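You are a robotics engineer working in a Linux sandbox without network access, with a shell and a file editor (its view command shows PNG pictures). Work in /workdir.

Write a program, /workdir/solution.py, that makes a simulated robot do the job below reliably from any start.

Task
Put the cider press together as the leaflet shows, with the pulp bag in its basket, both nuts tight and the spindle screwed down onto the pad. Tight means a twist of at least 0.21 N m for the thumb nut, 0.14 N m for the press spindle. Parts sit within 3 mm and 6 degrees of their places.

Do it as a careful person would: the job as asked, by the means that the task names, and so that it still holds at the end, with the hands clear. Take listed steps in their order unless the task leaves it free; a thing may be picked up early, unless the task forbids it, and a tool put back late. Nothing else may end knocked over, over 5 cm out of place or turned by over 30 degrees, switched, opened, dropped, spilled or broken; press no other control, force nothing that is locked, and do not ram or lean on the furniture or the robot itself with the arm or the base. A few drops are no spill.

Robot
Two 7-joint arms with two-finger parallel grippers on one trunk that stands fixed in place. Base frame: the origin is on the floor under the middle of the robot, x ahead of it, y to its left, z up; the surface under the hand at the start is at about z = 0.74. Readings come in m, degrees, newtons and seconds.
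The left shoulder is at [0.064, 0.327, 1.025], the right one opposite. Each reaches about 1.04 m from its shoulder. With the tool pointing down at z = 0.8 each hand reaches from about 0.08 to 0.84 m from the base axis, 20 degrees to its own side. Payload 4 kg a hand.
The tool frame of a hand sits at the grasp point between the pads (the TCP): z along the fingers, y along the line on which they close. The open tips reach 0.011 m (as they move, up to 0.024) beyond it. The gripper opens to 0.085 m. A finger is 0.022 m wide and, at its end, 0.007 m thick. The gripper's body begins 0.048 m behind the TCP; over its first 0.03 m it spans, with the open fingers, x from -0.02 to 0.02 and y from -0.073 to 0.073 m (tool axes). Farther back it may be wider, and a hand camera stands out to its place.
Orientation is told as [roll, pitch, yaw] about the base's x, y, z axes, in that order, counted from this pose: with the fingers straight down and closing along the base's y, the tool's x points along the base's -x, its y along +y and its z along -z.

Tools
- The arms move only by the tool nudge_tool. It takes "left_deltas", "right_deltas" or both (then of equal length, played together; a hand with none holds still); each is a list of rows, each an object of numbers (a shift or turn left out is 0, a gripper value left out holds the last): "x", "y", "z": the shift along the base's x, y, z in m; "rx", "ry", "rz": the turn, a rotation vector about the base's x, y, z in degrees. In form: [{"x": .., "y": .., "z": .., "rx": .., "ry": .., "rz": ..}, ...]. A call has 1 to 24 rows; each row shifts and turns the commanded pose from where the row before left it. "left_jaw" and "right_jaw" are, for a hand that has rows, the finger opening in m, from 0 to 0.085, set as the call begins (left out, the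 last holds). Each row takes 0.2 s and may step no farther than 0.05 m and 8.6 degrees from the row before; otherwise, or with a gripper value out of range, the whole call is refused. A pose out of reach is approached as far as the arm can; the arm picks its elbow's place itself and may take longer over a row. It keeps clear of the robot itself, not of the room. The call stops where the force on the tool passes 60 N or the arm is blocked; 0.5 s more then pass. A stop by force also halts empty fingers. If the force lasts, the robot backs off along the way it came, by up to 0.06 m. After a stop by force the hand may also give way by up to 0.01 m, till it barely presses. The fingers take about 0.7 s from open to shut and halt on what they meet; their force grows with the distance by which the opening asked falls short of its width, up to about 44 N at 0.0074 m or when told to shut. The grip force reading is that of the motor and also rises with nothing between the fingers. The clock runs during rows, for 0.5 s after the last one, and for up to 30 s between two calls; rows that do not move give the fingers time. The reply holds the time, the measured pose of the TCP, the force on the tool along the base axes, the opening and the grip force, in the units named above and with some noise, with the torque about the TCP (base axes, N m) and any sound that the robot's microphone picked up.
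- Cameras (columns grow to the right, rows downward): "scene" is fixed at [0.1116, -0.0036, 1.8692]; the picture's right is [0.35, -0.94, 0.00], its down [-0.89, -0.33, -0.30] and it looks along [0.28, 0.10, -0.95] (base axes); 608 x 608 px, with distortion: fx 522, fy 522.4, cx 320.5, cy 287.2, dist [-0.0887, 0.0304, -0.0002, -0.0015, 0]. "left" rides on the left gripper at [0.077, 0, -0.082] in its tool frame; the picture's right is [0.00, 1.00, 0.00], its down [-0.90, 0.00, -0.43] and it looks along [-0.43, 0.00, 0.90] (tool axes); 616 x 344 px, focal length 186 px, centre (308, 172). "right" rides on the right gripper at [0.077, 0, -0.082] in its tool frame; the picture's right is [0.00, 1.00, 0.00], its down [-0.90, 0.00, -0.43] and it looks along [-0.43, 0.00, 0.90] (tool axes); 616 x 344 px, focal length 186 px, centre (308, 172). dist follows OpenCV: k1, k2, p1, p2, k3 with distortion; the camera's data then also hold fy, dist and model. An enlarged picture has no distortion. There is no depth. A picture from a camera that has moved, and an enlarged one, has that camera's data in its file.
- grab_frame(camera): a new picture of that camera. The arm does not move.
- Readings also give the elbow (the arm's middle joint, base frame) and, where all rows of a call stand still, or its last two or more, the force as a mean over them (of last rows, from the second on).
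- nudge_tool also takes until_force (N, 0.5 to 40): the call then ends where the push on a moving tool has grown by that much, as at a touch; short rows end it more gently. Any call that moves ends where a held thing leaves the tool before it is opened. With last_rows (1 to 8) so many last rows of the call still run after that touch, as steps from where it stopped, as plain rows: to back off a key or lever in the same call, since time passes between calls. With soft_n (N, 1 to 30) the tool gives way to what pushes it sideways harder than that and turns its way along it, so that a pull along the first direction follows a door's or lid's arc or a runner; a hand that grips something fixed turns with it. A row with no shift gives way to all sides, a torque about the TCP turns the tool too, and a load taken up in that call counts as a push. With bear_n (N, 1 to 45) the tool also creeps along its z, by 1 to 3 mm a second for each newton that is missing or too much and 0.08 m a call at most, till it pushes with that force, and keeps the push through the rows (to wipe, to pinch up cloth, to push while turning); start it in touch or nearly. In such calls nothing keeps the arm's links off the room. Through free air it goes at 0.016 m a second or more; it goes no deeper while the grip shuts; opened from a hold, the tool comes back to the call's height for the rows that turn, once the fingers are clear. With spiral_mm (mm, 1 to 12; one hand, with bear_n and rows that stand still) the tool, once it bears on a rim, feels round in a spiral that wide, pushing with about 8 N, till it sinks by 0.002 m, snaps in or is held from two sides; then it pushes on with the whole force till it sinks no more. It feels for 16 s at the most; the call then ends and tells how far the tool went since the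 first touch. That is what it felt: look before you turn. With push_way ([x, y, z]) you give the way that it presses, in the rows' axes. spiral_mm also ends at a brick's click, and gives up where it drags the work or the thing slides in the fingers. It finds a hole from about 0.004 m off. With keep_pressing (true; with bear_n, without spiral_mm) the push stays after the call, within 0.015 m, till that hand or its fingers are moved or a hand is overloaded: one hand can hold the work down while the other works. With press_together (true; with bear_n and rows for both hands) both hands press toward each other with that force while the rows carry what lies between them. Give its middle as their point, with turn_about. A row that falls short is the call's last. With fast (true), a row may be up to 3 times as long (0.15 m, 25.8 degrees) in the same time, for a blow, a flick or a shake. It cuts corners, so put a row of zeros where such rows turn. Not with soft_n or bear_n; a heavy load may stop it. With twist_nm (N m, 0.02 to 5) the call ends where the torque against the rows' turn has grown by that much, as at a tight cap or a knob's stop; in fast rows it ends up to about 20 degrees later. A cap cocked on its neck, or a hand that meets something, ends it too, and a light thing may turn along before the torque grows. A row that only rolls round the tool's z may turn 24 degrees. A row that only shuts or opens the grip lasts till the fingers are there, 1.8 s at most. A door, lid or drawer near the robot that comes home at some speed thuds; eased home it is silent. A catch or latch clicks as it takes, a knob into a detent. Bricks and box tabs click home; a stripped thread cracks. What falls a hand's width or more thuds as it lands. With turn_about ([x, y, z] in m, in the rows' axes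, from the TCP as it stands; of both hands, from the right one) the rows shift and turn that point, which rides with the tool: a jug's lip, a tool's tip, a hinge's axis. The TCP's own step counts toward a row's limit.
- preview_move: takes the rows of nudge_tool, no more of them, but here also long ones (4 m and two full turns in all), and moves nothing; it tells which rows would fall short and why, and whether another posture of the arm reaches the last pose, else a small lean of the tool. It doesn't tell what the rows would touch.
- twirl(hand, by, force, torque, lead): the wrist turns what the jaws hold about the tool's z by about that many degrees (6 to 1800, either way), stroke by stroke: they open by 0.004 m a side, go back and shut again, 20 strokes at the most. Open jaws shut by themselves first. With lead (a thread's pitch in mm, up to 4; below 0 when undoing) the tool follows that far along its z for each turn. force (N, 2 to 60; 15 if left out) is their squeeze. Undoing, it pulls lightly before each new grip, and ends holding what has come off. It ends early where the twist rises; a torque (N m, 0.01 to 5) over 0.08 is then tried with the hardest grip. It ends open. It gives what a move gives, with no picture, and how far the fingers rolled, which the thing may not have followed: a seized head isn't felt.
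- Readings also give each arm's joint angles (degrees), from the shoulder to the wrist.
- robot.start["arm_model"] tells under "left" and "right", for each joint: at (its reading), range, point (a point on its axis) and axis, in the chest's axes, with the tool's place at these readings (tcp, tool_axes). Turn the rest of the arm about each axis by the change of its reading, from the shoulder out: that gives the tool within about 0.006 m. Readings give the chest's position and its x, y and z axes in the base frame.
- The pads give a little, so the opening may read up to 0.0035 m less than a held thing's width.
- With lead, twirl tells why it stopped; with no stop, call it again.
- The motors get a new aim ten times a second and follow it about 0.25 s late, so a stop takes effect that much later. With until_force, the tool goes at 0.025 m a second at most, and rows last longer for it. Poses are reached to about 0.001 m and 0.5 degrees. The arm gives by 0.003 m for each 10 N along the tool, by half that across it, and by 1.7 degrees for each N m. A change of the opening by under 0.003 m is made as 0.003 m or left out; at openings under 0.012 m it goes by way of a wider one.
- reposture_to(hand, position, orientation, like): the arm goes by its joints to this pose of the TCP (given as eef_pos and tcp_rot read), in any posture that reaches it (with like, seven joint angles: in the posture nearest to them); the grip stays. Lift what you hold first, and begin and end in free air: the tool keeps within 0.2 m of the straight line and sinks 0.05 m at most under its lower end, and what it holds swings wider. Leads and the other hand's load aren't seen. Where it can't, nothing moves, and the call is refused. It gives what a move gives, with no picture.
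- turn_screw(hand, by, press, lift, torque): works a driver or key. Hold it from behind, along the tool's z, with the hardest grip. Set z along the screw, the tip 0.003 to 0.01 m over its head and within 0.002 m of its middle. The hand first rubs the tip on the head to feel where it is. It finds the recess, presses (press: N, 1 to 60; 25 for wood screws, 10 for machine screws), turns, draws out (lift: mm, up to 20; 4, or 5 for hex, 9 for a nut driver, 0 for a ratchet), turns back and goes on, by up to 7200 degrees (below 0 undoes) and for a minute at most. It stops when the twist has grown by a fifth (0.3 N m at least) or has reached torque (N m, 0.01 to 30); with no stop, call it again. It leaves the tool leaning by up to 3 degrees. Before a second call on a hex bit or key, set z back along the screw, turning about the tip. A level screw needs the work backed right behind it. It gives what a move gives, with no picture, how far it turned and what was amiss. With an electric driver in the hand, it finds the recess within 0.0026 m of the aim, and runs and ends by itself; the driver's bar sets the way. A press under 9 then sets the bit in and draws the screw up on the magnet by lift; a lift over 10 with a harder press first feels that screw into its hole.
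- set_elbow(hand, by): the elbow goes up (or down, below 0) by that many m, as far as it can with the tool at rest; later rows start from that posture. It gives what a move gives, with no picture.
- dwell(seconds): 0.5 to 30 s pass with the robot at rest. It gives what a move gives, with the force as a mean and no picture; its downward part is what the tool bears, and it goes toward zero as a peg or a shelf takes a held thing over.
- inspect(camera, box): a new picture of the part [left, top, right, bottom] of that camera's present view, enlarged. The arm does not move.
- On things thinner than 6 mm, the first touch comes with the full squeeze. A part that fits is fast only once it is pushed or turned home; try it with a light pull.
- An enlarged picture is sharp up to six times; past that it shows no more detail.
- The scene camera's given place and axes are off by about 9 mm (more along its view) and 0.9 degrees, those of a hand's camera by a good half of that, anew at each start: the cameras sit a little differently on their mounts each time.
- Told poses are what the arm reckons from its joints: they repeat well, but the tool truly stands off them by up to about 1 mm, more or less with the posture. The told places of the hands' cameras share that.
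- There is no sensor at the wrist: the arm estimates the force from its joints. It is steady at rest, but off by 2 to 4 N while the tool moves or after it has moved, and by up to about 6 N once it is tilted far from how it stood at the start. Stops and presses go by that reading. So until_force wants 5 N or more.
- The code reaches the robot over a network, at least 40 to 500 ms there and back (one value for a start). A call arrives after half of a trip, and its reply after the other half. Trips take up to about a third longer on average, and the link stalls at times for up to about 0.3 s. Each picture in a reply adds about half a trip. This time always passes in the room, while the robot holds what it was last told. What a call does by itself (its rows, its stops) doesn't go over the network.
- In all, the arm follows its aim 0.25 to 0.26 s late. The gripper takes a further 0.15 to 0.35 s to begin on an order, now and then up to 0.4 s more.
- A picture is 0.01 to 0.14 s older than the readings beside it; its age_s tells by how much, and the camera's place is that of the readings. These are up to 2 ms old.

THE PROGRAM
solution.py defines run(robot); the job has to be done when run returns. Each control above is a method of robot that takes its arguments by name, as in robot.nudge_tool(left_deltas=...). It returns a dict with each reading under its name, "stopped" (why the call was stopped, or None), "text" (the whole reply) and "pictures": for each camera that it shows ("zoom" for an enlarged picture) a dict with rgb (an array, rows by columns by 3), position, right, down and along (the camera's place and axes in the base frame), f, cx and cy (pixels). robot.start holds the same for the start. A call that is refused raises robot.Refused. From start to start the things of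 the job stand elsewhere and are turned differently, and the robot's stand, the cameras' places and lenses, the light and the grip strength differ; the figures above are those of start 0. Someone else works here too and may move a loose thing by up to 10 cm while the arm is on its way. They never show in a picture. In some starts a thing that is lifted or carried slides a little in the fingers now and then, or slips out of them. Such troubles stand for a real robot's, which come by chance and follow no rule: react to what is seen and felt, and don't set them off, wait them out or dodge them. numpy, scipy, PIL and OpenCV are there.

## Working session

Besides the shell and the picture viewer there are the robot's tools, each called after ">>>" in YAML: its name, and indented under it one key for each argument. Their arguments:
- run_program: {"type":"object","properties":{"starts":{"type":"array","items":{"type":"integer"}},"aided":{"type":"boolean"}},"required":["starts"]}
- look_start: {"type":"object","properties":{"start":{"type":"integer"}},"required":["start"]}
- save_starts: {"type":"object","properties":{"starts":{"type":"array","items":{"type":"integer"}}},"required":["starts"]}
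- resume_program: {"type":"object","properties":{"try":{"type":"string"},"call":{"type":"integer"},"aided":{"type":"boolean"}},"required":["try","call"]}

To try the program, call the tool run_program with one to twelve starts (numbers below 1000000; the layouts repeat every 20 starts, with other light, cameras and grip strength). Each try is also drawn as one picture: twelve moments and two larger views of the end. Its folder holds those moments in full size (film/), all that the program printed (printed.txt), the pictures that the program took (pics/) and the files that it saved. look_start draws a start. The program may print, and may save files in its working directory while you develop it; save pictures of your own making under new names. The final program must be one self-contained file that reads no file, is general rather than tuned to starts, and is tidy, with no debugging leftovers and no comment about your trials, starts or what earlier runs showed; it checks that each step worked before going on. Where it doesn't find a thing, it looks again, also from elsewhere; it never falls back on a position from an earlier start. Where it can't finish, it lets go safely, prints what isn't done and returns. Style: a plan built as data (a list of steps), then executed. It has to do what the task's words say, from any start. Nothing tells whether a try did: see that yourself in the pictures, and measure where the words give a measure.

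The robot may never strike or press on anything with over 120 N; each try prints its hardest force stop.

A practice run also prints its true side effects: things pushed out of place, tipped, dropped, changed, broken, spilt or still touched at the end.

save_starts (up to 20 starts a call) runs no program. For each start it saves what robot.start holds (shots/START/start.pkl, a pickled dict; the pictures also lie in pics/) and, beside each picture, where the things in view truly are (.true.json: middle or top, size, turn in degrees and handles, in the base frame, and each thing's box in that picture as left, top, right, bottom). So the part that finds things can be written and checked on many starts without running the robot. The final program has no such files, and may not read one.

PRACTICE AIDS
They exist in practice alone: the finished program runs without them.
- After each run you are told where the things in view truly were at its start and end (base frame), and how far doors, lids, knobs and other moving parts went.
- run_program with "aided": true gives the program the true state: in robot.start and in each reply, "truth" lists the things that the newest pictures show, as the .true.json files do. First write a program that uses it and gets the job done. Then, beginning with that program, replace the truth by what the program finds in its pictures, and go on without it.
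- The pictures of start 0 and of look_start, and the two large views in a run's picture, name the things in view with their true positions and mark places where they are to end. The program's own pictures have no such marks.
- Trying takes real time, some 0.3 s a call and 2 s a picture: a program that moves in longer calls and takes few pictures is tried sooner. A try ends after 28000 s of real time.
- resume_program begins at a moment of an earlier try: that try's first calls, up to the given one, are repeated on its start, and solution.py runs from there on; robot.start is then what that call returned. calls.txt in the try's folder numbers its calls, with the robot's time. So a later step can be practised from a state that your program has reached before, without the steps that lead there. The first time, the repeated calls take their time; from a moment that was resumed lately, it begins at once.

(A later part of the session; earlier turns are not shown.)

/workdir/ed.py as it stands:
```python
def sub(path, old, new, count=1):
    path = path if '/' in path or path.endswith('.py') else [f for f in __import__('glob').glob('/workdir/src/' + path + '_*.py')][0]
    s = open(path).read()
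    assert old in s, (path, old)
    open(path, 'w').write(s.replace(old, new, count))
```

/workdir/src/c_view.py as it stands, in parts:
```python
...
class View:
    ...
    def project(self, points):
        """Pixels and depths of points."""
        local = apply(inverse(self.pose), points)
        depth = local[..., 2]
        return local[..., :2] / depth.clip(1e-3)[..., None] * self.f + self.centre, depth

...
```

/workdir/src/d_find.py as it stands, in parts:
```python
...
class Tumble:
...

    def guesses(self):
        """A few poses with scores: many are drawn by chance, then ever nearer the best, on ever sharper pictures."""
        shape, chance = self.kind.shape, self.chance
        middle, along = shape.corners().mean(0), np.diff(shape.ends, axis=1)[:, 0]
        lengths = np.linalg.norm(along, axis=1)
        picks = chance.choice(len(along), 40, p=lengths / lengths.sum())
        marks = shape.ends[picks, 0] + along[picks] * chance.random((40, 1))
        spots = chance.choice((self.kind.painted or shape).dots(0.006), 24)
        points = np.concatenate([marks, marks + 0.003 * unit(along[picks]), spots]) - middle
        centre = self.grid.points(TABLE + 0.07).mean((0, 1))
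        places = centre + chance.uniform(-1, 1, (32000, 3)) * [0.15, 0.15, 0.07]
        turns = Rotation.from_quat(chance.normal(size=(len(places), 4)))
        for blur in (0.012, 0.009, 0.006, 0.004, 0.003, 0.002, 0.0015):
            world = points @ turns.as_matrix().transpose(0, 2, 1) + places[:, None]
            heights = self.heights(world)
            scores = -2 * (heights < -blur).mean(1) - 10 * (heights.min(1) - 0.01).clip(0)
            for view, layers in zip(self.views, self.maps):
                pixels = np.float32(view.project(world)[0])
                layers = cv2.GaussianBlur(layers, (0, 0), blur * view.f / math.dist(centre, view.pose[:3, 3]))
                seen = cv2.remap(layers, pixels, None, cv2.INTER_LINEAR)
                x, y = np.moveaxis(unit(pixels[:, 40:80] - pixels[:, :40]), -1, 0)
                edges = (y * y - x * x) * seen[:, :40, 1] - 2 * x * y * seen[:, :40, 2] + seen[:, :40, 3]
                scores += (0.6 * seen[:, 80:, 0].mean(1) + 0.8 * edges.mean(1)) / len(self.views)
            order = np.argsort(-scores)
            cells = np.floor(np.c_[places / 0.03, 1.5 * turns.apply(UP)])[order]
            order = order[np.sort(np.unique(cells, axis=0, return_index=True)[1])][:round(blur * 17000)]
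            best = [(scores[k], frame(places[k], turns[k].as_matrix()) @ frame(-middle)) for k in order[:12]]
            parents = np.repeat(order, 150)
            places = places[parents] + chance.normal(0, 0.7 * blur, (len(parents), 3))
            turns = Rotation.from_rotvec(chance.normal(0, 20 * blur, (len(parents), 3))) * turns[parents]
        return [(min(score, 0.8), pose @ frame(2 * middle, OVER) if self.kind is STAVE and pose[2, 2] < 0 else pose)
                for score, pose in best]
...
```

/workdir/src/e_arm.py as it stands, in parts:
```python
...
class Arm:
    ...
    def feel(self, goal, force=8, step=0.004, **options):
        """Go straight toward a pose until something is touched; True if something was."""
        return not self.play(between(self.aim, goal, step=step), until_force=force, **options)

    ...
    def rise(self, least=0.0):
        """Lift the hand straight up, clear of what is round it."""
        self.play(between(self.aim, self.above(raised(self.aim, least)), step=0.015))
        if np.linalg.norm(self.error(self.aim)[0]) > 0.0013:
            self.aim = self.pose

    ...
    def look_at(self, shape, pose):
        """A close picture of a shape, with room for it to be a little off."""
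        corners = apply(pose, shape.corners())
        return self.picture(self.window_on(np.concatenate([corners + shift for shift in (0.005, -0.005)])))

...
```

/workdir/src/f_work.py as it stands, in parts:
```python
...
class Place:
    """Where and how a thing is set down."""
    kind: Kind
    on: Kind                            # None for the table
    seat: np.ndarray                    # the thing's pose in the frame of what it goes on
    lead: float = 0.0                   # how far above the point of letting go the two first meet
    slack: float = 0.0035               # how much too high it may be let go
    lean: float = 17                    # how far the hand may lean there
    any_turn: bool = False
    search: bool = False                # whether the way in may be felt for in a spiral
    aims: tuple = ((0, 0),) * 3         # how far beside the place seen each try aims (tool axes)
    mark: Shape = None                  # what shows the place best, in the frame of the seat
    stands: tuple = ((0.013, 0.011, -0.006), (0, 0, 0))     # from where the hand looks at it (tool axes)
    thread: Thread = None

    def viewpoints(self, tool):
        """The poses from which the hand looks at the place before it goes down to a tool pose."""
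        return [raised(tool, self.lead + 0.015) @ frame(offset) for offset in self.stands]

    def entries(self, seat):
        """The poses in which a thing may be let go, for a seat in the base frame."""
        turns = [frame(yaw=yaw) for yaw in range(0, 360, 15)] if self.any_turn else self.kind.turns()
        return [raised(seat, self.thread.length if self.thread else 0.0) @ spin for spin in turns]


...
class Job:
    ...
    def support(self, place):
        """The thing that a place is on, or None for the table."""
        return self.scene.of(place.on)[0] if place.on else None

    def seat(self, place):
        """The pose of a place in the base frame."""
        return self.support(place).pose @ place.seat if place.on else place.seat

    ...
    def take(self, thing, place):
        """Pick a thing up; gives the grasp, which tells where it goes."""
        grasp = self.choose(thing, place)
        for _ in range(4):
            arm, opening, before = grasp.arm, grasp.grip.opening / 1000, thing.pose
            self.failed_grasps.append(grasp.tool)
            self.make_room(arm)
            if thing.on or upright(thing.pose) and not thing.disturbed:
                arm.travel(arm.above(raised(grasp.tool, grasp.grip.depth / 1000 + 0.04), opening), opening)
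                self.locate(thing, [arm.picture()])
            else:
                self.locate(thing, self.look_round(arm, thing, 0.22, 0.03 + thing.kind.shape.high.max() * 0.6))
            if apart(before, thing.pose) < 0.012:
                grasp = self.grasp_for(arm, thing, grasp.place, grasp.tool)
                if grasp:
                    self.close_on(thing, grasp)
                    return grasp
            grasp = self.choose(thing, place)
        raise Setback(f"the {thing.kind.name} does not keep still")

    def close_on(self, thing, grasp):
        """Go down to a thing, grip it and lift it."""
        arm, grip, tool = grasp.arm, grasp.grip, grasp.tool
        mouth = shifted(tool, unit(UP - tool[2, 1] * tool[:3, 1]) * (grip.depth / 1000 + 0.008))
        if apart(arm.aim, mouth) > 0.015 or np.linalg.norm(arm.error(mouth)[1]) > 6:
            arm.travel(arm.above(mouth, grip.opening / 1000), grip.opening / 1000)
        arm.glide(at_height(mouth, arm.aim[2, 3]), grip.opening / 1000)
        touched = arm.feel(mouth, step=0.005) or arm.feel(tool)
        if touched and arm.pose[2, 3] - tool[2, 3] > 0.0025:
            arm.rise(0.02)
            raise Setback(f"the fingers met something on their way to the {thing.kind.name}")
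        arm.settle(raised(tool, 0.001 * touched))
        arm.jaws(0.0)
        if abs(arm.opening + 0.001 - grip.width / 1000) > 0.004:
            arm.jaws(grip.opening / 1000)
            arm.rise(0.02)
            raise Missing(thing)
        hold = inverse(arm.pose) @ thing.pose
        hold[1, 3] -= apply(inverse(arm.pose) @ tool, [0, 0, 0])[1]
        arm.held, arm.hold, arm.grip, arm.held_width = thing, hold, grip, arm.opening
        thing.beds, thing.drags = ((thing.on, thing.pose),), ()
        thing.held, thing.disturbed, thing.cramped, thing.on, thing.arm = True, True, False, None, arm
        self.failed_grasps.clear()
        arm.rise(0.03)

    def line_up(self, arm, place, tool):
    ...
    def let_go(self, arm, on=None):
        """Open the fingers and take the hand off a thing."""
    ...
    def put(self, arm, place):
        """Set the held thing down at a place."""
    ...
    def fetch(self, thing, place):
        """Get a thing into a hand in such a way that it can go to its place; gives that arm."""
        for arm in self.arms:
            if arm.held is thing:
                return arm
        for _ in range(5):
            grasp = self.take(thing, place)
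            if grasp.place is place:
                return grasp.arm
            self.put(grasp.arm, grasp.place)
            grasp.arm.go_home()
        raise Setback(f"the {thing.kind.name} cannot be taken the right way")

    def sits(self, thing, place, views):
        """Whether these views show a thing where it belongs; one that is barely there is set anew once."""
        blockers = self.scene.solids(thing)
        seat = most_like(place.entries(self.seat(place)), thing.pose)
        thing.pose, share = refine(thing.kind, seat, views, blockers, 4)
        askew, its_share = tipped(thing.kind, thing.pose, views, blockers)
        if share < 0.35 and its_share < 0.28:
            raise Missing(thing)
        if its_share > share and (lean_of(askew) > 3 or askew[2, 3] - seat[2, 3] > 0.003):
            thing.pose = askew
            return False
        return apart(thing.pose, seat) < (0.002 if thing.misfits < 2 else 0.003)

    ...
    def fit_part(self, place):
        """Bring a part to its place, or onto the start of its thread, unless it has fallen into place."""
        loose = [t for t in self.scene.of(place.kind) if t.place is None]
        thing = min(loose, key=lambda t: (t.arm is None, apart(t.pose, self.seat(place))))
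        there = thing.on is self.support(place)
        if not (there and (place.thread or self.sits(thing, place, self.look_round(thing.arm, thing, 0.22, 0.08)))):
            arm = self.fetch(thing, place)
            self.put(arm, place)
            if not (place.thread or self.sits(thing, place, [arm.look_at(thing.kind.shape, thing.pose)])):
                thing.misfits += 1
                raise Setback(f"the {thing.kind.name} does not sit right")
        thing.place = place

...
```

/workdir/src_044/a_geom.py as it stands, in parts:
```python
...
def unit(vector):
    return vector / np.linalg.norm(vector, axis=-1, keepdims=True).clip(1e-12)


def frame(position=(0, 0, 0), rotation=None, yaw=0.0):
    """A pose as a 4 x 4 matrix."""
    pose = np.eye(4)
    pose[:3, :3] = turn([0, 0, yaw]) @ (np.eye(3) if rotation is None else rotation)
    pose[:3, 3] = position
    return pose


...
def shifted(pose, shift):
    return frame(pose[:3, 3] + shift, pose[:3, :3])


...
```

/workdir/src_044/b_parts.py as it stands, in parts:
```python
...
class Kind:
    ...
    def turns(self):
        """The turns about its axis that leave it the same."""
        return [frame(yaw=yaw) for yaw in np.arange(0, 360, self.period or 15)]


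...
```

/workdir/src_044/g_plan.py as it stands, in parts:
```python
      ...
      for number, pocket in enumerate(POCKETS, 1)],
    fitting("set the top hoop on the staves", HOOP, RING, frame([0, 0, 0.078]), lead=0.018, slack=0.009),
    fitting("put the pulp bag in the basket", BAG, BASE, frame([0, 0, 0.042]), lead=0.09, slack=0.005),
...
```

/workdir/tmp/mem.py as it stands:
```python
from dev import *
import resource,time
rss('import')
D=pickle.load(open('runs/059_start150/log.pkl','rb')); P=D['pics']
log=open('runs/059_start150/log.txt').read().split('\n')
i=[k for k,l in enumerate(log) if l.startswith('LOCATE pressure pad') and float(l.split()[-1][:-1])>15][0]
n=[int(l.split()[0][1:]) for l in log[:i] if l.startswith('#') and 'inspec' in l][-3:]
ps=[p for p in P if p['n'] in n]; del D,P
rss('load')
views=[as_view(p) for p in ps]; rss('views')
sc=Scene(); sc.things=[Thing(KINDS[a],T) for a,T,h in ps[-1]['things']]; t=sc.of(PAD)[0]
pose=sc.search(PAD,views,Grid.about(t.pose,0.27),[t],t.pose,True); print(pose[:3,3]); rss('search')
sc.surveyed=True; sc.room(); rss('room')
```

View /workdir/tmp/o.png

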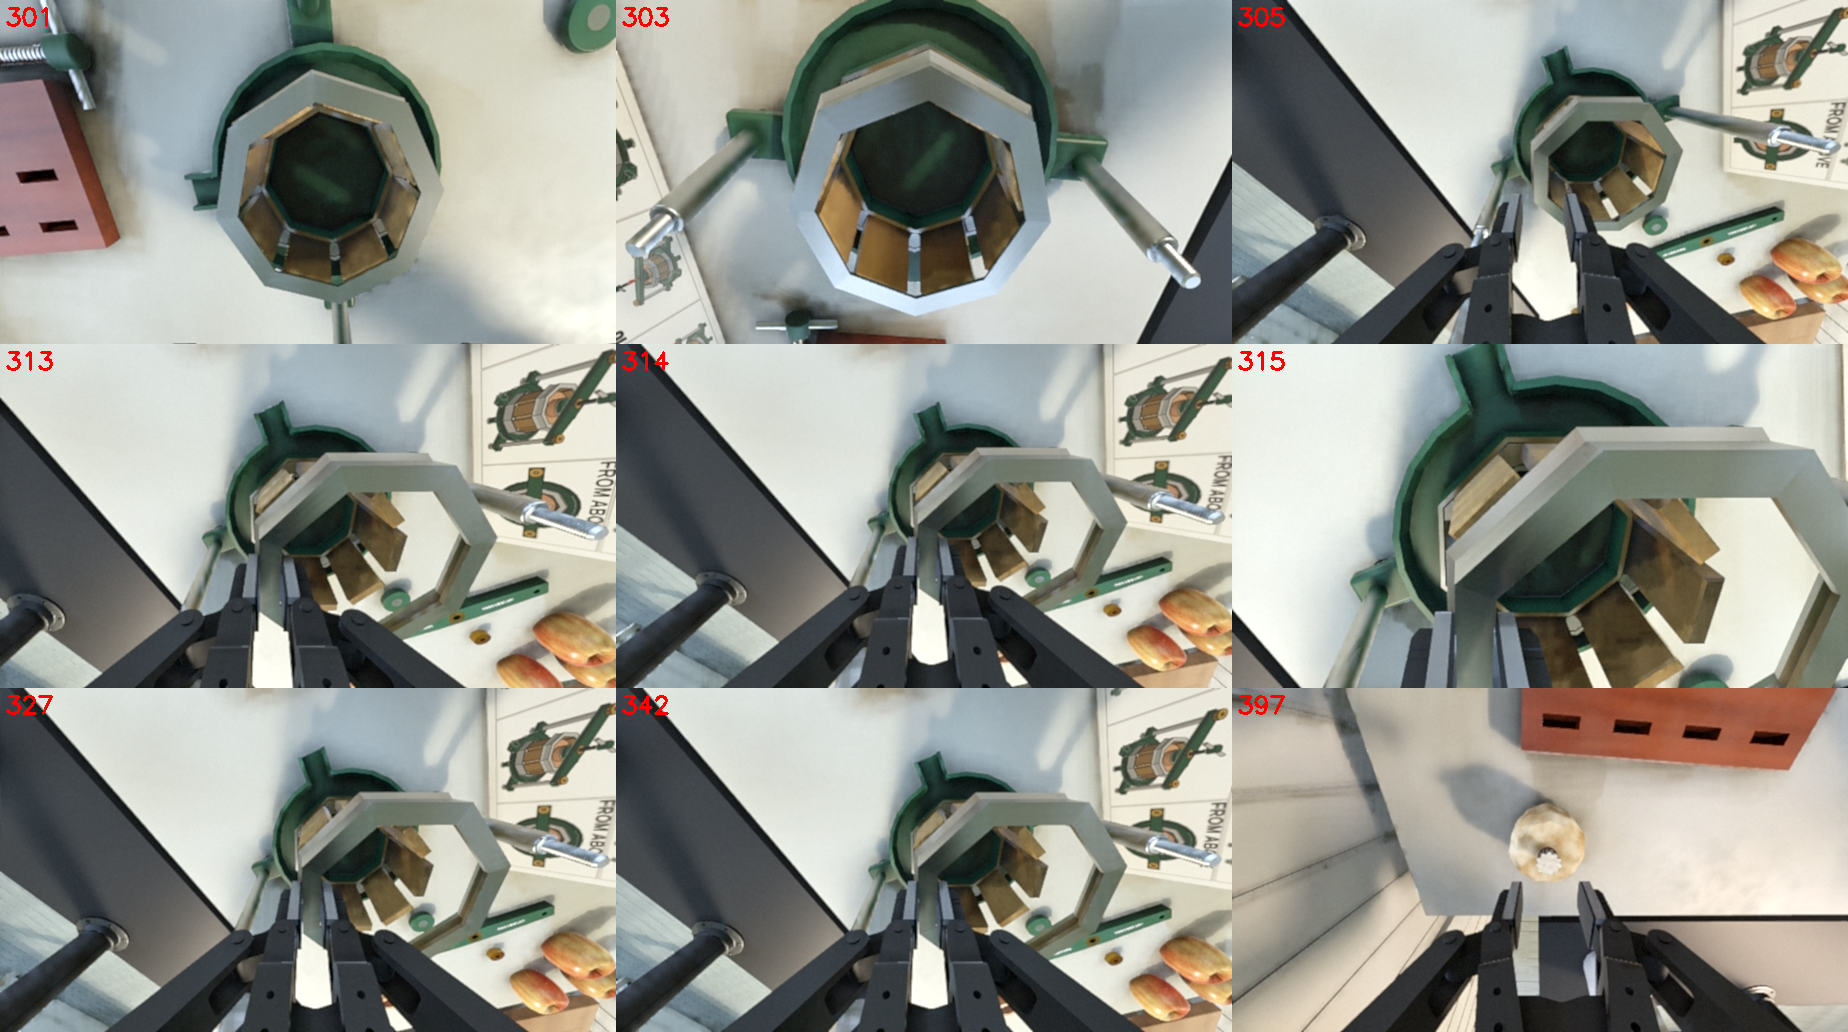

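```bash
cd /workdir && cat > tmp/e4.py <<'EOF'
from ed import sub
sub('d', '''            world = points @ turns.as_matrix().transpose(0, 2, 1) + places[:, None]
            heights = self.heights(world)
            scores = -2 * (heights < -blur).mean(1) - 10 * (heights.min(1) - 0.01).clip(0)
            for view, layers in zip(self.views, self.maps):
                pixels = np.float32(view.project(world)[0])
                layers = cv2.GaussianBlur(layers, (0, 0), blur * view.f / math.dist(centre, view.pose[:3, 3]))
                seen = cv2.remap(layers, pixels, None, cv2.INTER_LINEAR)
                x, y = np.moveaxis(unit(pixels[:, 40:80] - pixels[:, :40]), -1, 0)
                edges = (y * y - x * x) * seen[:, :40, 1] - 2 * x * y * seen[:, :40, 2] + seen[:, :40, 3]
                scores += (0.6 * seen[:, 80:, 0].mean(1) + 0.8 * edges.mean(1)) / len(self.views)
''', '''            maps = [cv2.GaussianBlur(layers, (0, 0), blur * view.f / math.dist(centre, view.pose[:3, 3]))
                    for view, layers in zip(self.views, self.maps)]
            batches = (points @ turns[k:k + 1000].as_matrix().transpose(0, 2, 1) + places[k:k + 1000, None]
                       for k in range(0, len(places), 1000))
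            scores = np.concatenate([self.scores(world, maps, blur) for world in batches])
''')
sub('d', '''    def guesses(self):
        """A few poses with scores: many''', '''    def scores(self, world, maps, blur):
        """How well rows of points fit the maps; a row has 40 on edges, 40 a step along those, and the rest on paint."""
        heights = self.heights(world)
        scores = -2 * (heights < -blur).mean(1) - 10 * (heights.min(1) - 0.01).clip(0)
        for view, layers in zip(self.views, maps):
            pixels = np.float32(view.project(world)[0])
            seen = cv2.remap(layers, pixels, None, cv2.INTER_LINEAR)
            x, y = np.moveaxis(unit(pixels[:, 40:80] - pixels[:, :40]), -1, 0)
            edges = (y * y - x * x) * seen[:, :40, 1] - 2 * x * y * seen[:, :40, 2] + seen[:, :40, 3]
            scores += (0.6 * seen[:, 80:, 0].mean(1) + 0.8 * edges.mean(1)) / len(self.views)
        return scores

    def guesses(self):
        """A few poses with scores: many''')
sub('f', '''    search: bool = False                # whether the way in may be felt for in a spiral
''', '''    search: bool = False                # whether the way in may be felt for in a spiral
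    sways: bool = False                 # whether what the thing stands on gives way sideways
''')
sub('f', '"""Pick a thing up; gives the grasp, which tells where it goes."""', '"""Take hold of a thing; gives the grasp, which tells where it goes."""')
sub('f', '"""Go down to a thing, grip it and lift it."""', '"""Go down to a thing and grip it."""')
sub('f', '''        self.failed_grasps.clear()
        arm.rise(0.03)
''', '''        self.failed_grasps.clear()
''')
sub('f', '''            grasp = self.take(thing, place)
            if grasp.place is place:
''', '''            grasp = self.take(thing, place)
            grasp.arm.rise(0.03)
            if grasp.place is place:
''')
sub('f', '''    def sits(self, thing, place, views):
        """Whether these views show a thing where it belongs; one that is barely there is set anew once."""
''', '''    def centre(self, thing, place):
        """Shift a thing that is down but off the middle of its place, without lifting it."""
        arm = self.take(thing, place).arm
        shift = (self.seat(place) - arm.pose @ arm.hold)[:3, 3] * [1, 1, 0]
        arm.feel(shifted(arm.aim, shift), step=0.001)
        self.let_go(arm, self.support(place))

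    def sits(self, thing, place, views):
        """Whether these views show a thing where it belongs; one that is barely there is put right once."""
''')
sub('f', '''            arm = self.fetch(thing, place)
            self.put(arm, place)
            if not (place.thread or self.sits(thing, place, [arm.look_at(thing.kind.shape, thing.pose)])):
''', '''            if there and place.sways and thing.pose[2, 3] < self.seat(place)[2, 3] + 0.001:
                self.centre(thing, place)
            else:
                self.put(self.fetch(thing, place), place)
            if not (place.thread or self.sits(thing, place, [thing.arm.look_at(thing.kind.shape, thing.pose)])):
''')
sub('g', "frame([0, 0, 0.078]), lead=0.018, slack=0.009),", "frame([0, 0, 0.078]), lead=0.018, slack=0.009, sways=True),")
EOF
./py tmp/e4.py; grep -n "self.take(\|close_on(" src/*.py; OMP_NUM_THREADS=1 ./py tmp/mem.py; ./S 059_start990 19 200 | grep -v "refine\|guess\|fit " | head -50; cat runs/059_start990/log.txt | grep -B4 "found no way" | cut -c1-250
```

```text
src/f_work.py:380:                    self.close_on(thing, grasp)
src/f_work.py:385:    def close_on(self, thing, grasp):
src/f_work.py:487:            grasp = self.take(thing, place)
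src/f_work.py:497:        arm = self.take(thing, place).arm
import peak 85 now 85 cpu 0.8
load peak 143 now 127 cpu 0.9
views peak 143 now 134 cpu 1.0
[ 0.4481 -0.1229  0.74  ]
search peak 165 now 146 cpu 35.9
room peak 165 now 146 cpu 36.0
STEP 19 start the spindle on its thread after call 633 cpu 129
CHOOSE spindle left (0, 0, 48) yaw 117 lean 8 ('stage', ([ 0.32 , -0.1077, 0.7456]), 84) 1.1s
#635 repost r p=[420.3 -450.1 1080.1] e=[0.3 -0.1 0.1][-0. 0.2 0. ] F=[-1 -1 2] Tz=-0.08 w=44.5 q7=104
LOCATE spindle [-8.9 0.1 -1.2 -0.1 -1.5 4.8] 1.4s
HOLD 4.8s [-0.2 0.1 -0.3 0. -0.2 -0.1] PRIOR 
LINEUP [ 0.1 -0.2 0.3 -0. 0.2 0.1] 5.0s
#656 l 5r[0,0,-11.0,0,0,0] uf=10 p=[321.2 -153.3 767.1] e=[-0.8 0.8 5.4][-0.1 -0.1 -0.1] F=[-1 -1 0] Tz=0.02 w=11.2 q7=-126 STOP=felt
LOWER True [ 0.1 -0.4 0.5]
CHOOSE spindle right (0, 0, 48) yaw -90 lean 36 ('stage', ([0.5829, 0.3475, 0.746 ]), 0) 0.6s
LOCATE spindle [-0.9 -0. 0.8 0. -0.5 8.3] 38.6s
CHOOSE spindle right (0, 0, 48) yaw -91 lean 0 ('stage', ([ 0.46 , -0.1677, 0.7456]), 84) 1.8s
LOCATE spindle [-0.1 -0. -0.1 -0. -0.1 -1.1] 38.2s
HOLD 5.0s [-0.3 0.1 -0.3 0. 0.1 0.2] PRIOR 
LINEUP [ 0.3 -0.1 0.3 -0. -0.1 -0.2] 5.2s
#690 r 5r[0,0,-11.0,0,0,0] uf=10 p=[461.9 -215.2 766.5] e=[0.2 -1.2 5.9][-0.1 -0.1 0.4] F=[-1 -1 2] Tz=0.15 w=11.5 q7=45 STOP=felt
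LOWER True [ 0. -0.3 0.4]
#694 repost r p=[419.6 -449.7 1079.6] e=[-0.4 0.3 -0.4][0.1 0.2 -0.3] F=[-1 -1 2] Tz=0 w=22.3 q7=103
CHOOSE spindle right (0, 0, 35) yaw -90 lean 45 ('stage', ([0.5829, 0.3475, 0.746 ]), 0) 0.5s
LOCATE spindle [-0.9 0.1 -0.3 -0. -1.2 9.9] 34.1s
#711 repost r p=[694.9 -296.4 1200.4] e=[237.7 -79.1 120.4][-9.1 -54.4 -18.8] F=[2 4 -1] Tz=-0.36 w=11.5 q7=-22
PRINT start the spindle on its thread: it found no way there; nothing moved
HOLD 2.0s [-0.3 0.1 0.2 0.2 -0.4 -0.2] PRIOR 
LINEUP [ 0.2 -0.1 -0.2 -0.2 0.4 0.2] 2.2s
#721 r 5r[0,0,-11.0,0,0,0] uf=10 p=[462.6 -217.1 766.4] e=[-0.8 0.7 6.2][0.2 -0.6 -0.4] F=[1 -2 2] Tz=0.45 w=11.5 q7=-36 STOP=felt
LOWER True [-0. 0.1 0.2]
CHOOSE spindle right (0, 0, 35) yaw -90 lean 45 ('stage', ([0.5829, 0.3475, 0.746 ]), 0) 0.4s
LOCATE spindle [ 5.9 -1.4 14. -0.1 -3.7 1.4] 32.4s
CHOOSE spindle right (0, 0, 35) yaw 86 lean 38 ('stage', ([0.5829, 0.3475, 0.746 ]), 0) 0.4s
LOCATE spindle [ 0.7 0. -0.2 -0. -0.1 -0.6] 29.6s
HOLD 8.8s [ 0.5 -0. -0.8 -0. 0.3 -0.4] PRIOR 
LINEUP [-1.5 -1.3 -0.3 0. -0.3 0.4] 9.3s
#758 r 13r[0,0,-32.0,0,0,0] uf=10 p=[576.6 330.2 795.2] e=[0.5 -0.1 6. ][0.5 -0.4 -0.1] F=[1 -2 8] Tz=0.58 w=11.5 q7=-3
LOWER True [-0. 0.4 0.2]
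#763 repost r p=[629.9 -124.5 1080.5] e=[62.2 -417.2 0.5][-38.2 -13. 11.9] F=[0 2 1] Tz=-0.02 w=23.9 q7=56
#764 repost r p=[419.4 -450. 1079.6] e=[-210.5 -325.5 -0.9][-9.1 16.9 -4. ] F=[0 -1 2] Tz=-0.16 w=23.9 q7=103
CHOOSE spindle left (0, 0, 85) yaw -165 lean 0 final 0.1s
LOCATE spindle [-1.3 -1.7 -0. -0. -0. 0.4] 1.8s
HOLD 4.7s [ 0.4 0. 0.1 -0.7 0.3 -0.9] PRIOR 
LINEUP [ 0.6 1.7 -0.1 0.7 -0.3 0.7] 5.4s
#786 l 7r[0,0,-17.0,0,0,0] uf=10 p=[429.9 43.1 1000.8] e=[-0.7 -0.9 7.6][-0.3 -0.4 0.5] F=[0 0 -1] Tz=0.22 w=24.5 q7=-133 STOP=felt
LOWER True [0.4 0.2 2.7]
#787 l 12r[-0.2,-0.1,0,0,0,-90] bear_n=5 p=[429.4 42.7 999.6] e=[-0.3 -0.3 -1.2][0.2 -0.4 -0.1] F=[-1 0 4] Tz=-0.03 w=24.5 q7=-51
#788 l 12r[-0.1,0.2,0,0,0,-90] bear_n=5 p=[429.5 43.4 999. ] e=[-0.1 0.2 -0.6][-0.4 -0.3 -0.1] F=[1 0 2] Tz=0.02 w=24.5 q7=30
#789 l 12r[0.2,0.1,0,0,0,-90] bear_n=5 p=[430. 43.2 997.6] e=[0.2 -0.1 -1.4][-0.2 0.2 -0.6] F=[0 0 3] Tz=0.1 w=24.5 q7=111
#791 l 13r[0,0,12.0,0,0,0] uf=7 p=[430. 43.3 997.6] e=[0.2 0. -14. ][-0.2 0.3 -0.2] F=[-2 -1 -5] Tz=0.08 w=24.5 q7=110 STOP=felt
THREAD True [ 0.4 0.1 17.3]
#708 nudge_ r deltas=1r[0.0,0.0,0.0,0.0,0.0,0.0] jaw=0.0 t=1789.0 p=[457.8 -217.2 766.1] e=[1. -1. -1.9][-0. -0.4 -0.1] F=[1 0 2] Tz=0.39 w=11.5 q=[-19 52 -5 114 120 -47 -22]
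#709 nudge_ r deltas=3r[0.0,0.0,30.0,0.0,0.0,0.0] t=1790.7 p=[457.2 -217.3 796.5] e=[0.4 -1.1 -1.5][-0. -0.4 -0.1] F=[0 -1 0] Tz=0.08 w=11.5 q=[-18 47 -4 114 122 -50 -26]
#710 nudge_ r deltas=12r[0.0,0.0,283.5,0.0,0.0,0.0] t=1794.3 p=[458. -217.2 1079.9] e=[0.8 0.1 -0.1][-0.1 0. 0. ] F=[1 1 -1] Tz=0.24 w=11.5 q=[-14 17 1 97 136 -83 -63]
#711 repost r t=1797.9 p=[694.9 -296.4 1200.4] e=[237.7 -79.1 120.4][-9.1 -54.4 -18.8] F=[2 4 -1] Tz=-0.36 w=11.5 q=[-19 15 -4 95 103 -42 -22]
PRINT start the spindle on its thread: it found no way there; nothing moved
```

```bash
cd /workdir && ls && cat build.py && cat tmp/x_force.py && wc -l src/*.py && diff -r src_044 src | head -300
```

```text
L
S
body.py
build.py
calib_sift.py
dbg.py
dev.py
ed.py
explib.py
explib2.py
mont.py
pics
py
runs
shots
show.py
solution.py
src
src_026
src_029
src_032
src_033
src_034
src_035
src_043
src_044
start0
tmp
#!/usr/bin/env python3
"""build.py [final] | [last=K] [resume=runs/xxx:K] [extra=file]"""
import sys,glob,pickle,zlib,base64
a=dict(x.split('=') if '=' in x else (x,1) for x in sys.argv[1:])
s='\n'.join(open(f).read() for f in sorted(glob.glob('/workdir/src/[a-z]_*.py')))
if 'final' not in a:
    s+=open('/workdir/dbg.py').read()
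    if 'last' in a: s+=f"\nLAST={a['last']}\n"
    if 'skip' in a: s+='\nSKIP=True\n'
    if 'resume' in a:
        d,k=a['resume'].split(':'); sn=pickle.load(open(d+'/log.pkl','rb'))['snaps'][int(k)]
        if 'call' in a: sn['n']=int(a['call']); sn['sync']=True
        if 'fallen' in a:
            P=[p for p in pickle.load(open(d+'/log.pkl','rb'))['pics'] if p['n']<=sn['n']][-1]
            sn['things']=[(t[0],p[1],None,None,0) if t[0]==a['fallen'].replace('_',' ') and abs(t[1]-p[1])[:3,3].max()>0.03 else (t[0],p[1],*t[2:]) for t,p in zip(sn['things'],P['things'])]
        s+=f"\nRESUME={base64.b64encode(zlib.compress(pickle.dumps(sn)))!r}\n"; print('resume at call',sn['n'])
    if 'extra' in a: s+=open(a['extra']).read()
open('/workdir/solution.py','w').write(s); compile(s,'solution.py','exec')

_sits0 = Job.sits
def _sits(job, thing, place, views):
    ok = _sits0(job, thing, place, views)
    thing.asked = getattr(thing, 'asked', 0) + 1
    return ok and not (thing.kind in (HOOP, PLATE) and thing.asked <= 2)
Job.sits = _sits
   167 src/a_geom.py
   279 src/b_parts.py
   231 src/c_view.py
   385 src/d_find.py
   357 src/e_arm.py
   671 src/f_work.py
    43 src/g_plan.py
    11 src/z_main.py
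  2144 total
diff -r src_044/c_view.py src/c_view.py
8c8
<     """A picture of a hand camera; mount corrects that camera's told place and is shared by all its views."""
---
>     """A picture of a hand camera; mount corrects that camera's told place and is shared by all its views.
10c10,13
<     def __init__(self, picture, mount, opening, load=()):
---
>     lever (tool axes) leads to the TCP from where the told place of a camera on MOUNT would put it.
>     """
> 
>     def __init__(self, picture, mount, opening, load=(), lever=(0, 0, 0)):
14,15c17,18
<         self.told = frame(picture["position"], Rotation.from_matrix(axes).as_matrix())
<         self.tool = self.told @ inverse(MOUNT)
---
>         self.tool = frame(picture["position"], Rotation.from_matrix(axes).as_matrix()) @ inverse(MOUNT) @ frame(lever)
>         self.told = self.tool @ MOUNT
diff -r src_044/d_find.py src/d_find.py
201a202,213
>     def scores(self, world, maps, blur):
>         """How well rows of points fit the maps; a row has 40 on edges, 40 a step along those, and the rest on paint."""
>         heights = self.heights(world)
>         scores = -2 * (heights < -blur).mean(1) - 10 * (heights.min(1) - 0.01).clip(0)
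>         for view, layers in zip(self.views, maps):
>             pixels = np.float32(view.project(world)[0])
>             seen = cv2.remap(layers, pixels, None, cv2.INTER_LINEAR)
>             x, y = np.moveaxis(unit(pixels[:, 40:80] - pixels[:, :40]), -1, 0)
>             edges = (y * y - x * x) * seen[:, :40, 1] - 2 * x * y * seen[:, :40, 2] + seen[:, :40, 3]
>             scores += (0.6 * seen[:, 80:, 0].mean(1) + 0.8 * edges.mean(1)) / len(self.views)
>         return scores
> 
215,224c227,231
<             world = points @ turns.as_matrix().transpose(0, 2, 1) + places[:, None]
<             heights = self.heights(world)
<             scores = -2 * (heights < -blur).mean(1) - 10 * (heights.min(1) - 0.01).clip(0)
<             for view, layers in zip(self.views, self.maps):
<                 pixels = np.float32(view.project(world)[0])
<                 layers = cv2.GaussianBlur(layers, (0, 0), blur * view.f / math.dist(centre, view.pose[:3, 3]))
<                 seen = cv2.remap(layers, pixels, None, cv2.INTER_LINEAR)
<                 x, y = np.moveaxis(unit(pixels[:, 40:80] - pixels[:, :40]), -1, 0)
<                 edges = (y * y - x * x) * seen[:, :40, 1] - 2 * x * y * seen[:, :40, 2] + seen[:, :40, 3]
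<                 scores += (0.6 * seen[:, 80:, 0].mean(1) + 0.8 * edges.mean(1)) / len(self.views)
---
>             maps = [cv2.GaussianBlur(layers, (0, 0), blur * view.f / math.dist(centre, view.pose[:3, 3]))
>                     for view, layers in zip(self.views, self.maps)]
>             batches = (points @ turns[k:k + 1000].as_matrix().transpose(0, 2, 1) + places[k:k + 1000, None]
>                        for k in range(0, len(places), 1000))
>             scores = np.concatenate([self.scores(world, maps, blur) for world in batches])
268a276
>     misfits: int = 0                    # how often it did not sit right after being set down
diff -r src_044/e_arm.py src/e_arm.py
130c130
<         self.offset = start[side + "_eef_pos"] - View(start["pictures"][side], self.mount, 0.085).tool[:3, 3]
---
>         self.offset, self.lever = np.zeros(3), np.zeros(3)
330c330,341
<         return View(reply["pictures"]["zoom"], self.mount, self.opening, load)
---
>         return View(reply["pictures"]["zoom"], self.mount, self.opening, load, self.lever)
> 
>     def align(self):
>         """Close the gap between the readings and the camera's told place; a part of it turns with the hand."""
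>         gaps = []
>         for yaw in (180, 0):
>             self.travel(self.home @ frame(yaw=yaw), 0.085)
>             self.jaws(0.085)
>             gaps.append(self.pose[:3, 3] - self.picture().tool[:3, 3])
>         fixed = np.mean(gaps, 0) * [1, 1, 0]
>         self.offset, self.lever = self.offset + fixed, self.lever + (gaps[-1] - fixed) @ self.pose[:3, :3]
>         self.aim, self.pose = shifted(self.aim, -fixed), shifted(self.pose, -fixed)
diff -r src_044/f_work.py src/f_work.py
24a25
>     sways: bool = False                 # whether what the thing stands on gives way sideways
161a163,164
>             arm.align()
>         for arm in self.arms:
363c366
<         """Pick a thing up; gives the grasp, which tells where it goes."""
---
>         """Take hold of a thing; gives the grasp, which tells where it goes."""
383c386
<         """Go down to a thing, grip it and lift it."""
---
>         """Go down to a thing and grip it."""
405d407
<         arm.rise(0.03)
485a488
>             grasp.arm.rise(0.03)
491a495,501
>     def centre(self, thing, place):
>         """Shift a thing that is down but off the middle of its place, without lifting it."""
>         arm = self.take(thing, place).arm
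>         shift = (self.seat(place) - arm.pose @ arm.hold)[:3, 3] * [1, 1, 0]
>         arm.feel(shifted(arm.aim, shift), step=0.001)
>         self.let_go(arm, self.support(place))
> 
493c503
<         """Whether these views show a thing where it belongs."""
---
>         """Whether these views show a thing where it belongs; one that is barely there is put right once."""
503c513
<         return apart(thing.pose, seat) < 0.003
---
>         return apart(thing.pose, seat) < (0.002 if thing.misfits < 2 else 0.003)
522,524c532,537
<             arm = self.fetch(thing, place)
<             self.put(arm, place)
<             if not (place.thread or self.sits(thing, place, [arm.look_at(thing.kind.shape, thing.pose)])):
---
>             if there and place.sways and thing.pose[2, 3] < self.seat(place)[2, 3] + 0.001:
>                 self.centre(thing, place)
>             else:
>                 self.put(self.fetch(thing, place), place)
>             if not (place.thread or self.sits(thing, place, [thing.arm.look_at(thing.kind.shape, thing.pose)])):
>                 thing.misfits += 1
634c647
<         setback, patience = None, 5.0
---
>         setback, patience = None, 8.0
diff -r src_044/g_plan.py src/g_plan.py
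32c32
<     fitting("set the top hoop on the staves", HOOP, RING, frame([0, 0, 0.078]), lead=0.018, slack=0.009),
---
>     fitting("set the top hoop on the staves", HOOP, RING, frame([0, 0, 0.078]), lead=0.018, slack=0.009, sways=True),
```

```bash
cd /workdir && sed -n 1,140p src/f_work.py
```

```text
# ---------------------------------------------------------------- the work

@dataclasses.dataclass
class Thread:
    """How a part is screwed home."""
    pitch: float                        # mm
    length: float                       # how far above its seat the part begins to be screwed
    depth: float                        # how far the turning fingers reach down past the part's top
    torque: float                       # N m, at which the running down ends
    bar: bool = False                   # whether it has a bar to be tightened by
    stroke: float = 270                 # how far it is turned before it is first let go


@dataclasses.dataclass(eq=False)
class Place:
    """Where and how a thing is set down."""
    kind: Kind
    on: Kind                            # None for the table
    seat: np.ndarray                    # the thing's pose in the frame of what it goes on
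    lead: float = 0.0                   # how far above the point of letting go the two first meet
    slack: float = 0.0035               # how much too high it may be let go
    lean: float = 17                    # how far the hand may lean there
    any_turn: bool = False
    search: bool = False                # whether the way in may be felt for in a spiral
    sways: bool = False                 # whether what the thing stands on gives way sideways
    aims: tuple = ((0, 0),) * 3         # how far beside the place seen each try aims (tool axes)
    mark: Shape = None                  # what shows the place best, in the frame of the seat
    stands: tuple = ((0.013, 0.011, -0.006), (0, 0, 0))     # from where the hand looks at it (tool axes)
    thread: Thread = None

    def viewpoints(self, tool):
        """The poses from which the hand looks at the place before it goes down to a tool pose."""
        return [raised(tool, self.lead + 0.015) @ frame(offset) for offset in self.stands]

    def entries(self, seat):
        """The poses in which a thing may be let go, for a seat in the base frame."""
        turns = [frame(yaw=yaw) for yaw in range(0, 360, 15)] if self.any_turn else self.kind.turns()
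        return [raised(seat, self.thread.length if self.thread else 0.0) @ spin for spin in turns]


@dataclasses.dataclass
class Grasp:
    """An arm, its grip and tool pose for taking a thing, and the place to which that lets it go."""
    arm: Arm
    grip: Grip
    tool: np.ndarray
    place: Place


INVENTORY = [(BASE, 1), (LEAFLET, 1), (RACK, 1), (BEAM, 1), (RING, 1), (HOOP, 1), (PLATE, 1), (BAG, 1), (APPLE, 5),
             (NUT, 2), (PAD, 1), (SPINDLE, 1)]
STROKE = np.linspace(0, 0.06, 7)        # stations along which a thing is dragged free
YAWS = (0, 30, -30, 60, -60, 90, -90, 120, -120, 150, -150, 180)
RACK_HOLE = Place(SPINDLE, RACK, frame([0, 0.072, 0.006]), lead=0.021, slack=0.006, lean=60, any_turn=True, search=True,
                  mark=Shape([], box((-9, 9), (-9, 9), (19, 20)), rectangle((-6.6, 6.6), (-6.6, 6.6), 21)),
                  stands=((0, 0.035, 0), (0, -0.03, 0)))


def on_table(kind, pose, any_turn=False):
    """A place where a thing is set down for the time being."""
    return Place(kind, None, pose, slack=0.012, lean=60, any_turn=any_turn)


def bite(tool, depth):
    """Where the middle of the tips goes from a point (tool axes), for their lowest corner to be so far below it."""
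    sine, cosine = abs(tool[2, 0]), -tool[2, 2]
    along = (depth - 0.011 * sine) / cosine
    if along > 0.002 or sine < 0.5:
        return along * UP
    return np.array([math.copysign(0.011 - (depth - 0.002 * cosine) / sine, tool[2, 0]), 0, 0.002])


def gripping(grip, pose, floor, side, pitch):
    """The tool pose for a grip on a thing, with the tips above the floor; side is -1 for the hand turned round."""
    point = apply(pose, np.array(grip.point) / 1000)
    x, y, z = side * unit(np.cross(UP, pose[:3, 2]) if grip.turned and not level(pose) else pose[:3, :3] @ grip.across)
    depth = min(grip.depth / 1000, point[2] - floor - 0.0015 - abs(z) * (grip.opening / 2000 + 0.0075))
    tool = tool_pose([0, 0, 0], 0, pitch)
    tool = tool @ frame(bite(tool, depth) + [grip.aside / 1000, 0, -reach_of_tips(grip.width / 1000)])
    return frame(point, turn([math.degrees(math.asin(z)), 0, 0]), math.degrees(math.atan2(-x, y))) @ tool


def unlikeness(a, b):
    """The difference of two poses, a degree counting as much as a millimetre."""
    return np.linalg.norm(rotvec(a[:3, :3] @ b[:3, :3].T)) + 1000 * apart(a, b)


def most_like(poses, pose):
    """That of the poses which is turned most nearly like a given one."""
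    return min(poses, key=lambda other: np.linalg.norm(other[:3, :3] - pose[:3, :3]))


class Job:
    """The two arms at work on the press."""

    def __init__(self, robot):
        self.robot, self.scene = robot, Scene()
        self.arms = [Arm(robot, side, self.scene) for side in ("left", "right")]
        self.scans = itertools.cycle([(0.48, 90), (0.38, 120), (0.54, 60)])
        self.views, self.outline, self.failed_grasps = [], None, []

    def support(self, place):
        """The thing that a place is on, or None for the table."""
        return self.scene.of(place.on)[0] if place.on else None

    def seat(self, place):
        """The pose of a place in the base frame."""
        return self.support(place).pose @ place.seat if place.on else place.seat

    def nearest_arms(self, thing):
        """The arms that may go to a thing, the nearer one first."""
        arms = [arm for arm in self.arms if arm.sign * thing.pose[1, 3] > -0.25]
        return sorted(arms, key=lambda arm: -arm.sign * thing.pose[1, 3])

    def make_room(self, arm):
        """Send the other arm aside."""
        for other in self.arms:
            if other is not arm and apart(other.aim, other.home) > 0.01:
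                other.go_home()

    # ------------------------------------------------------------ looking

    def scan(self, arm, x, yaw):
        """Pictures of this arm's half of the table."""
        self.make_room(arm)
        views = []
        for y, pitch in ((0.49, -3), (0.27, -12), (0.04, -12)):
            pose = tool_pose([0, 0, 0], arm.sign * yaw, pitch)
            pose = shifted(pose, [x, arm.sign * y, 1.14] - apply(pose @ MOUNT, [0, 0, 0]))
            if arm.route(pose, 0.085):
                arm.travel(pose, 0.085)
                views.append(arm.picture((90, 0, 526, 244)))
        return views

    def calibrate(self, arm, views):
        """Find how the camera sits on the hand, from the finger pads and from views round the base."""
        arm.mount[:], pads = np.eye(4), []
        for opening, window in ((0.085, (160, 160, 456, 325)), (0.06, (180, 165, 436, 308))):
            arm.jaws(opening)
            pads.append(arm.picture(window))
```

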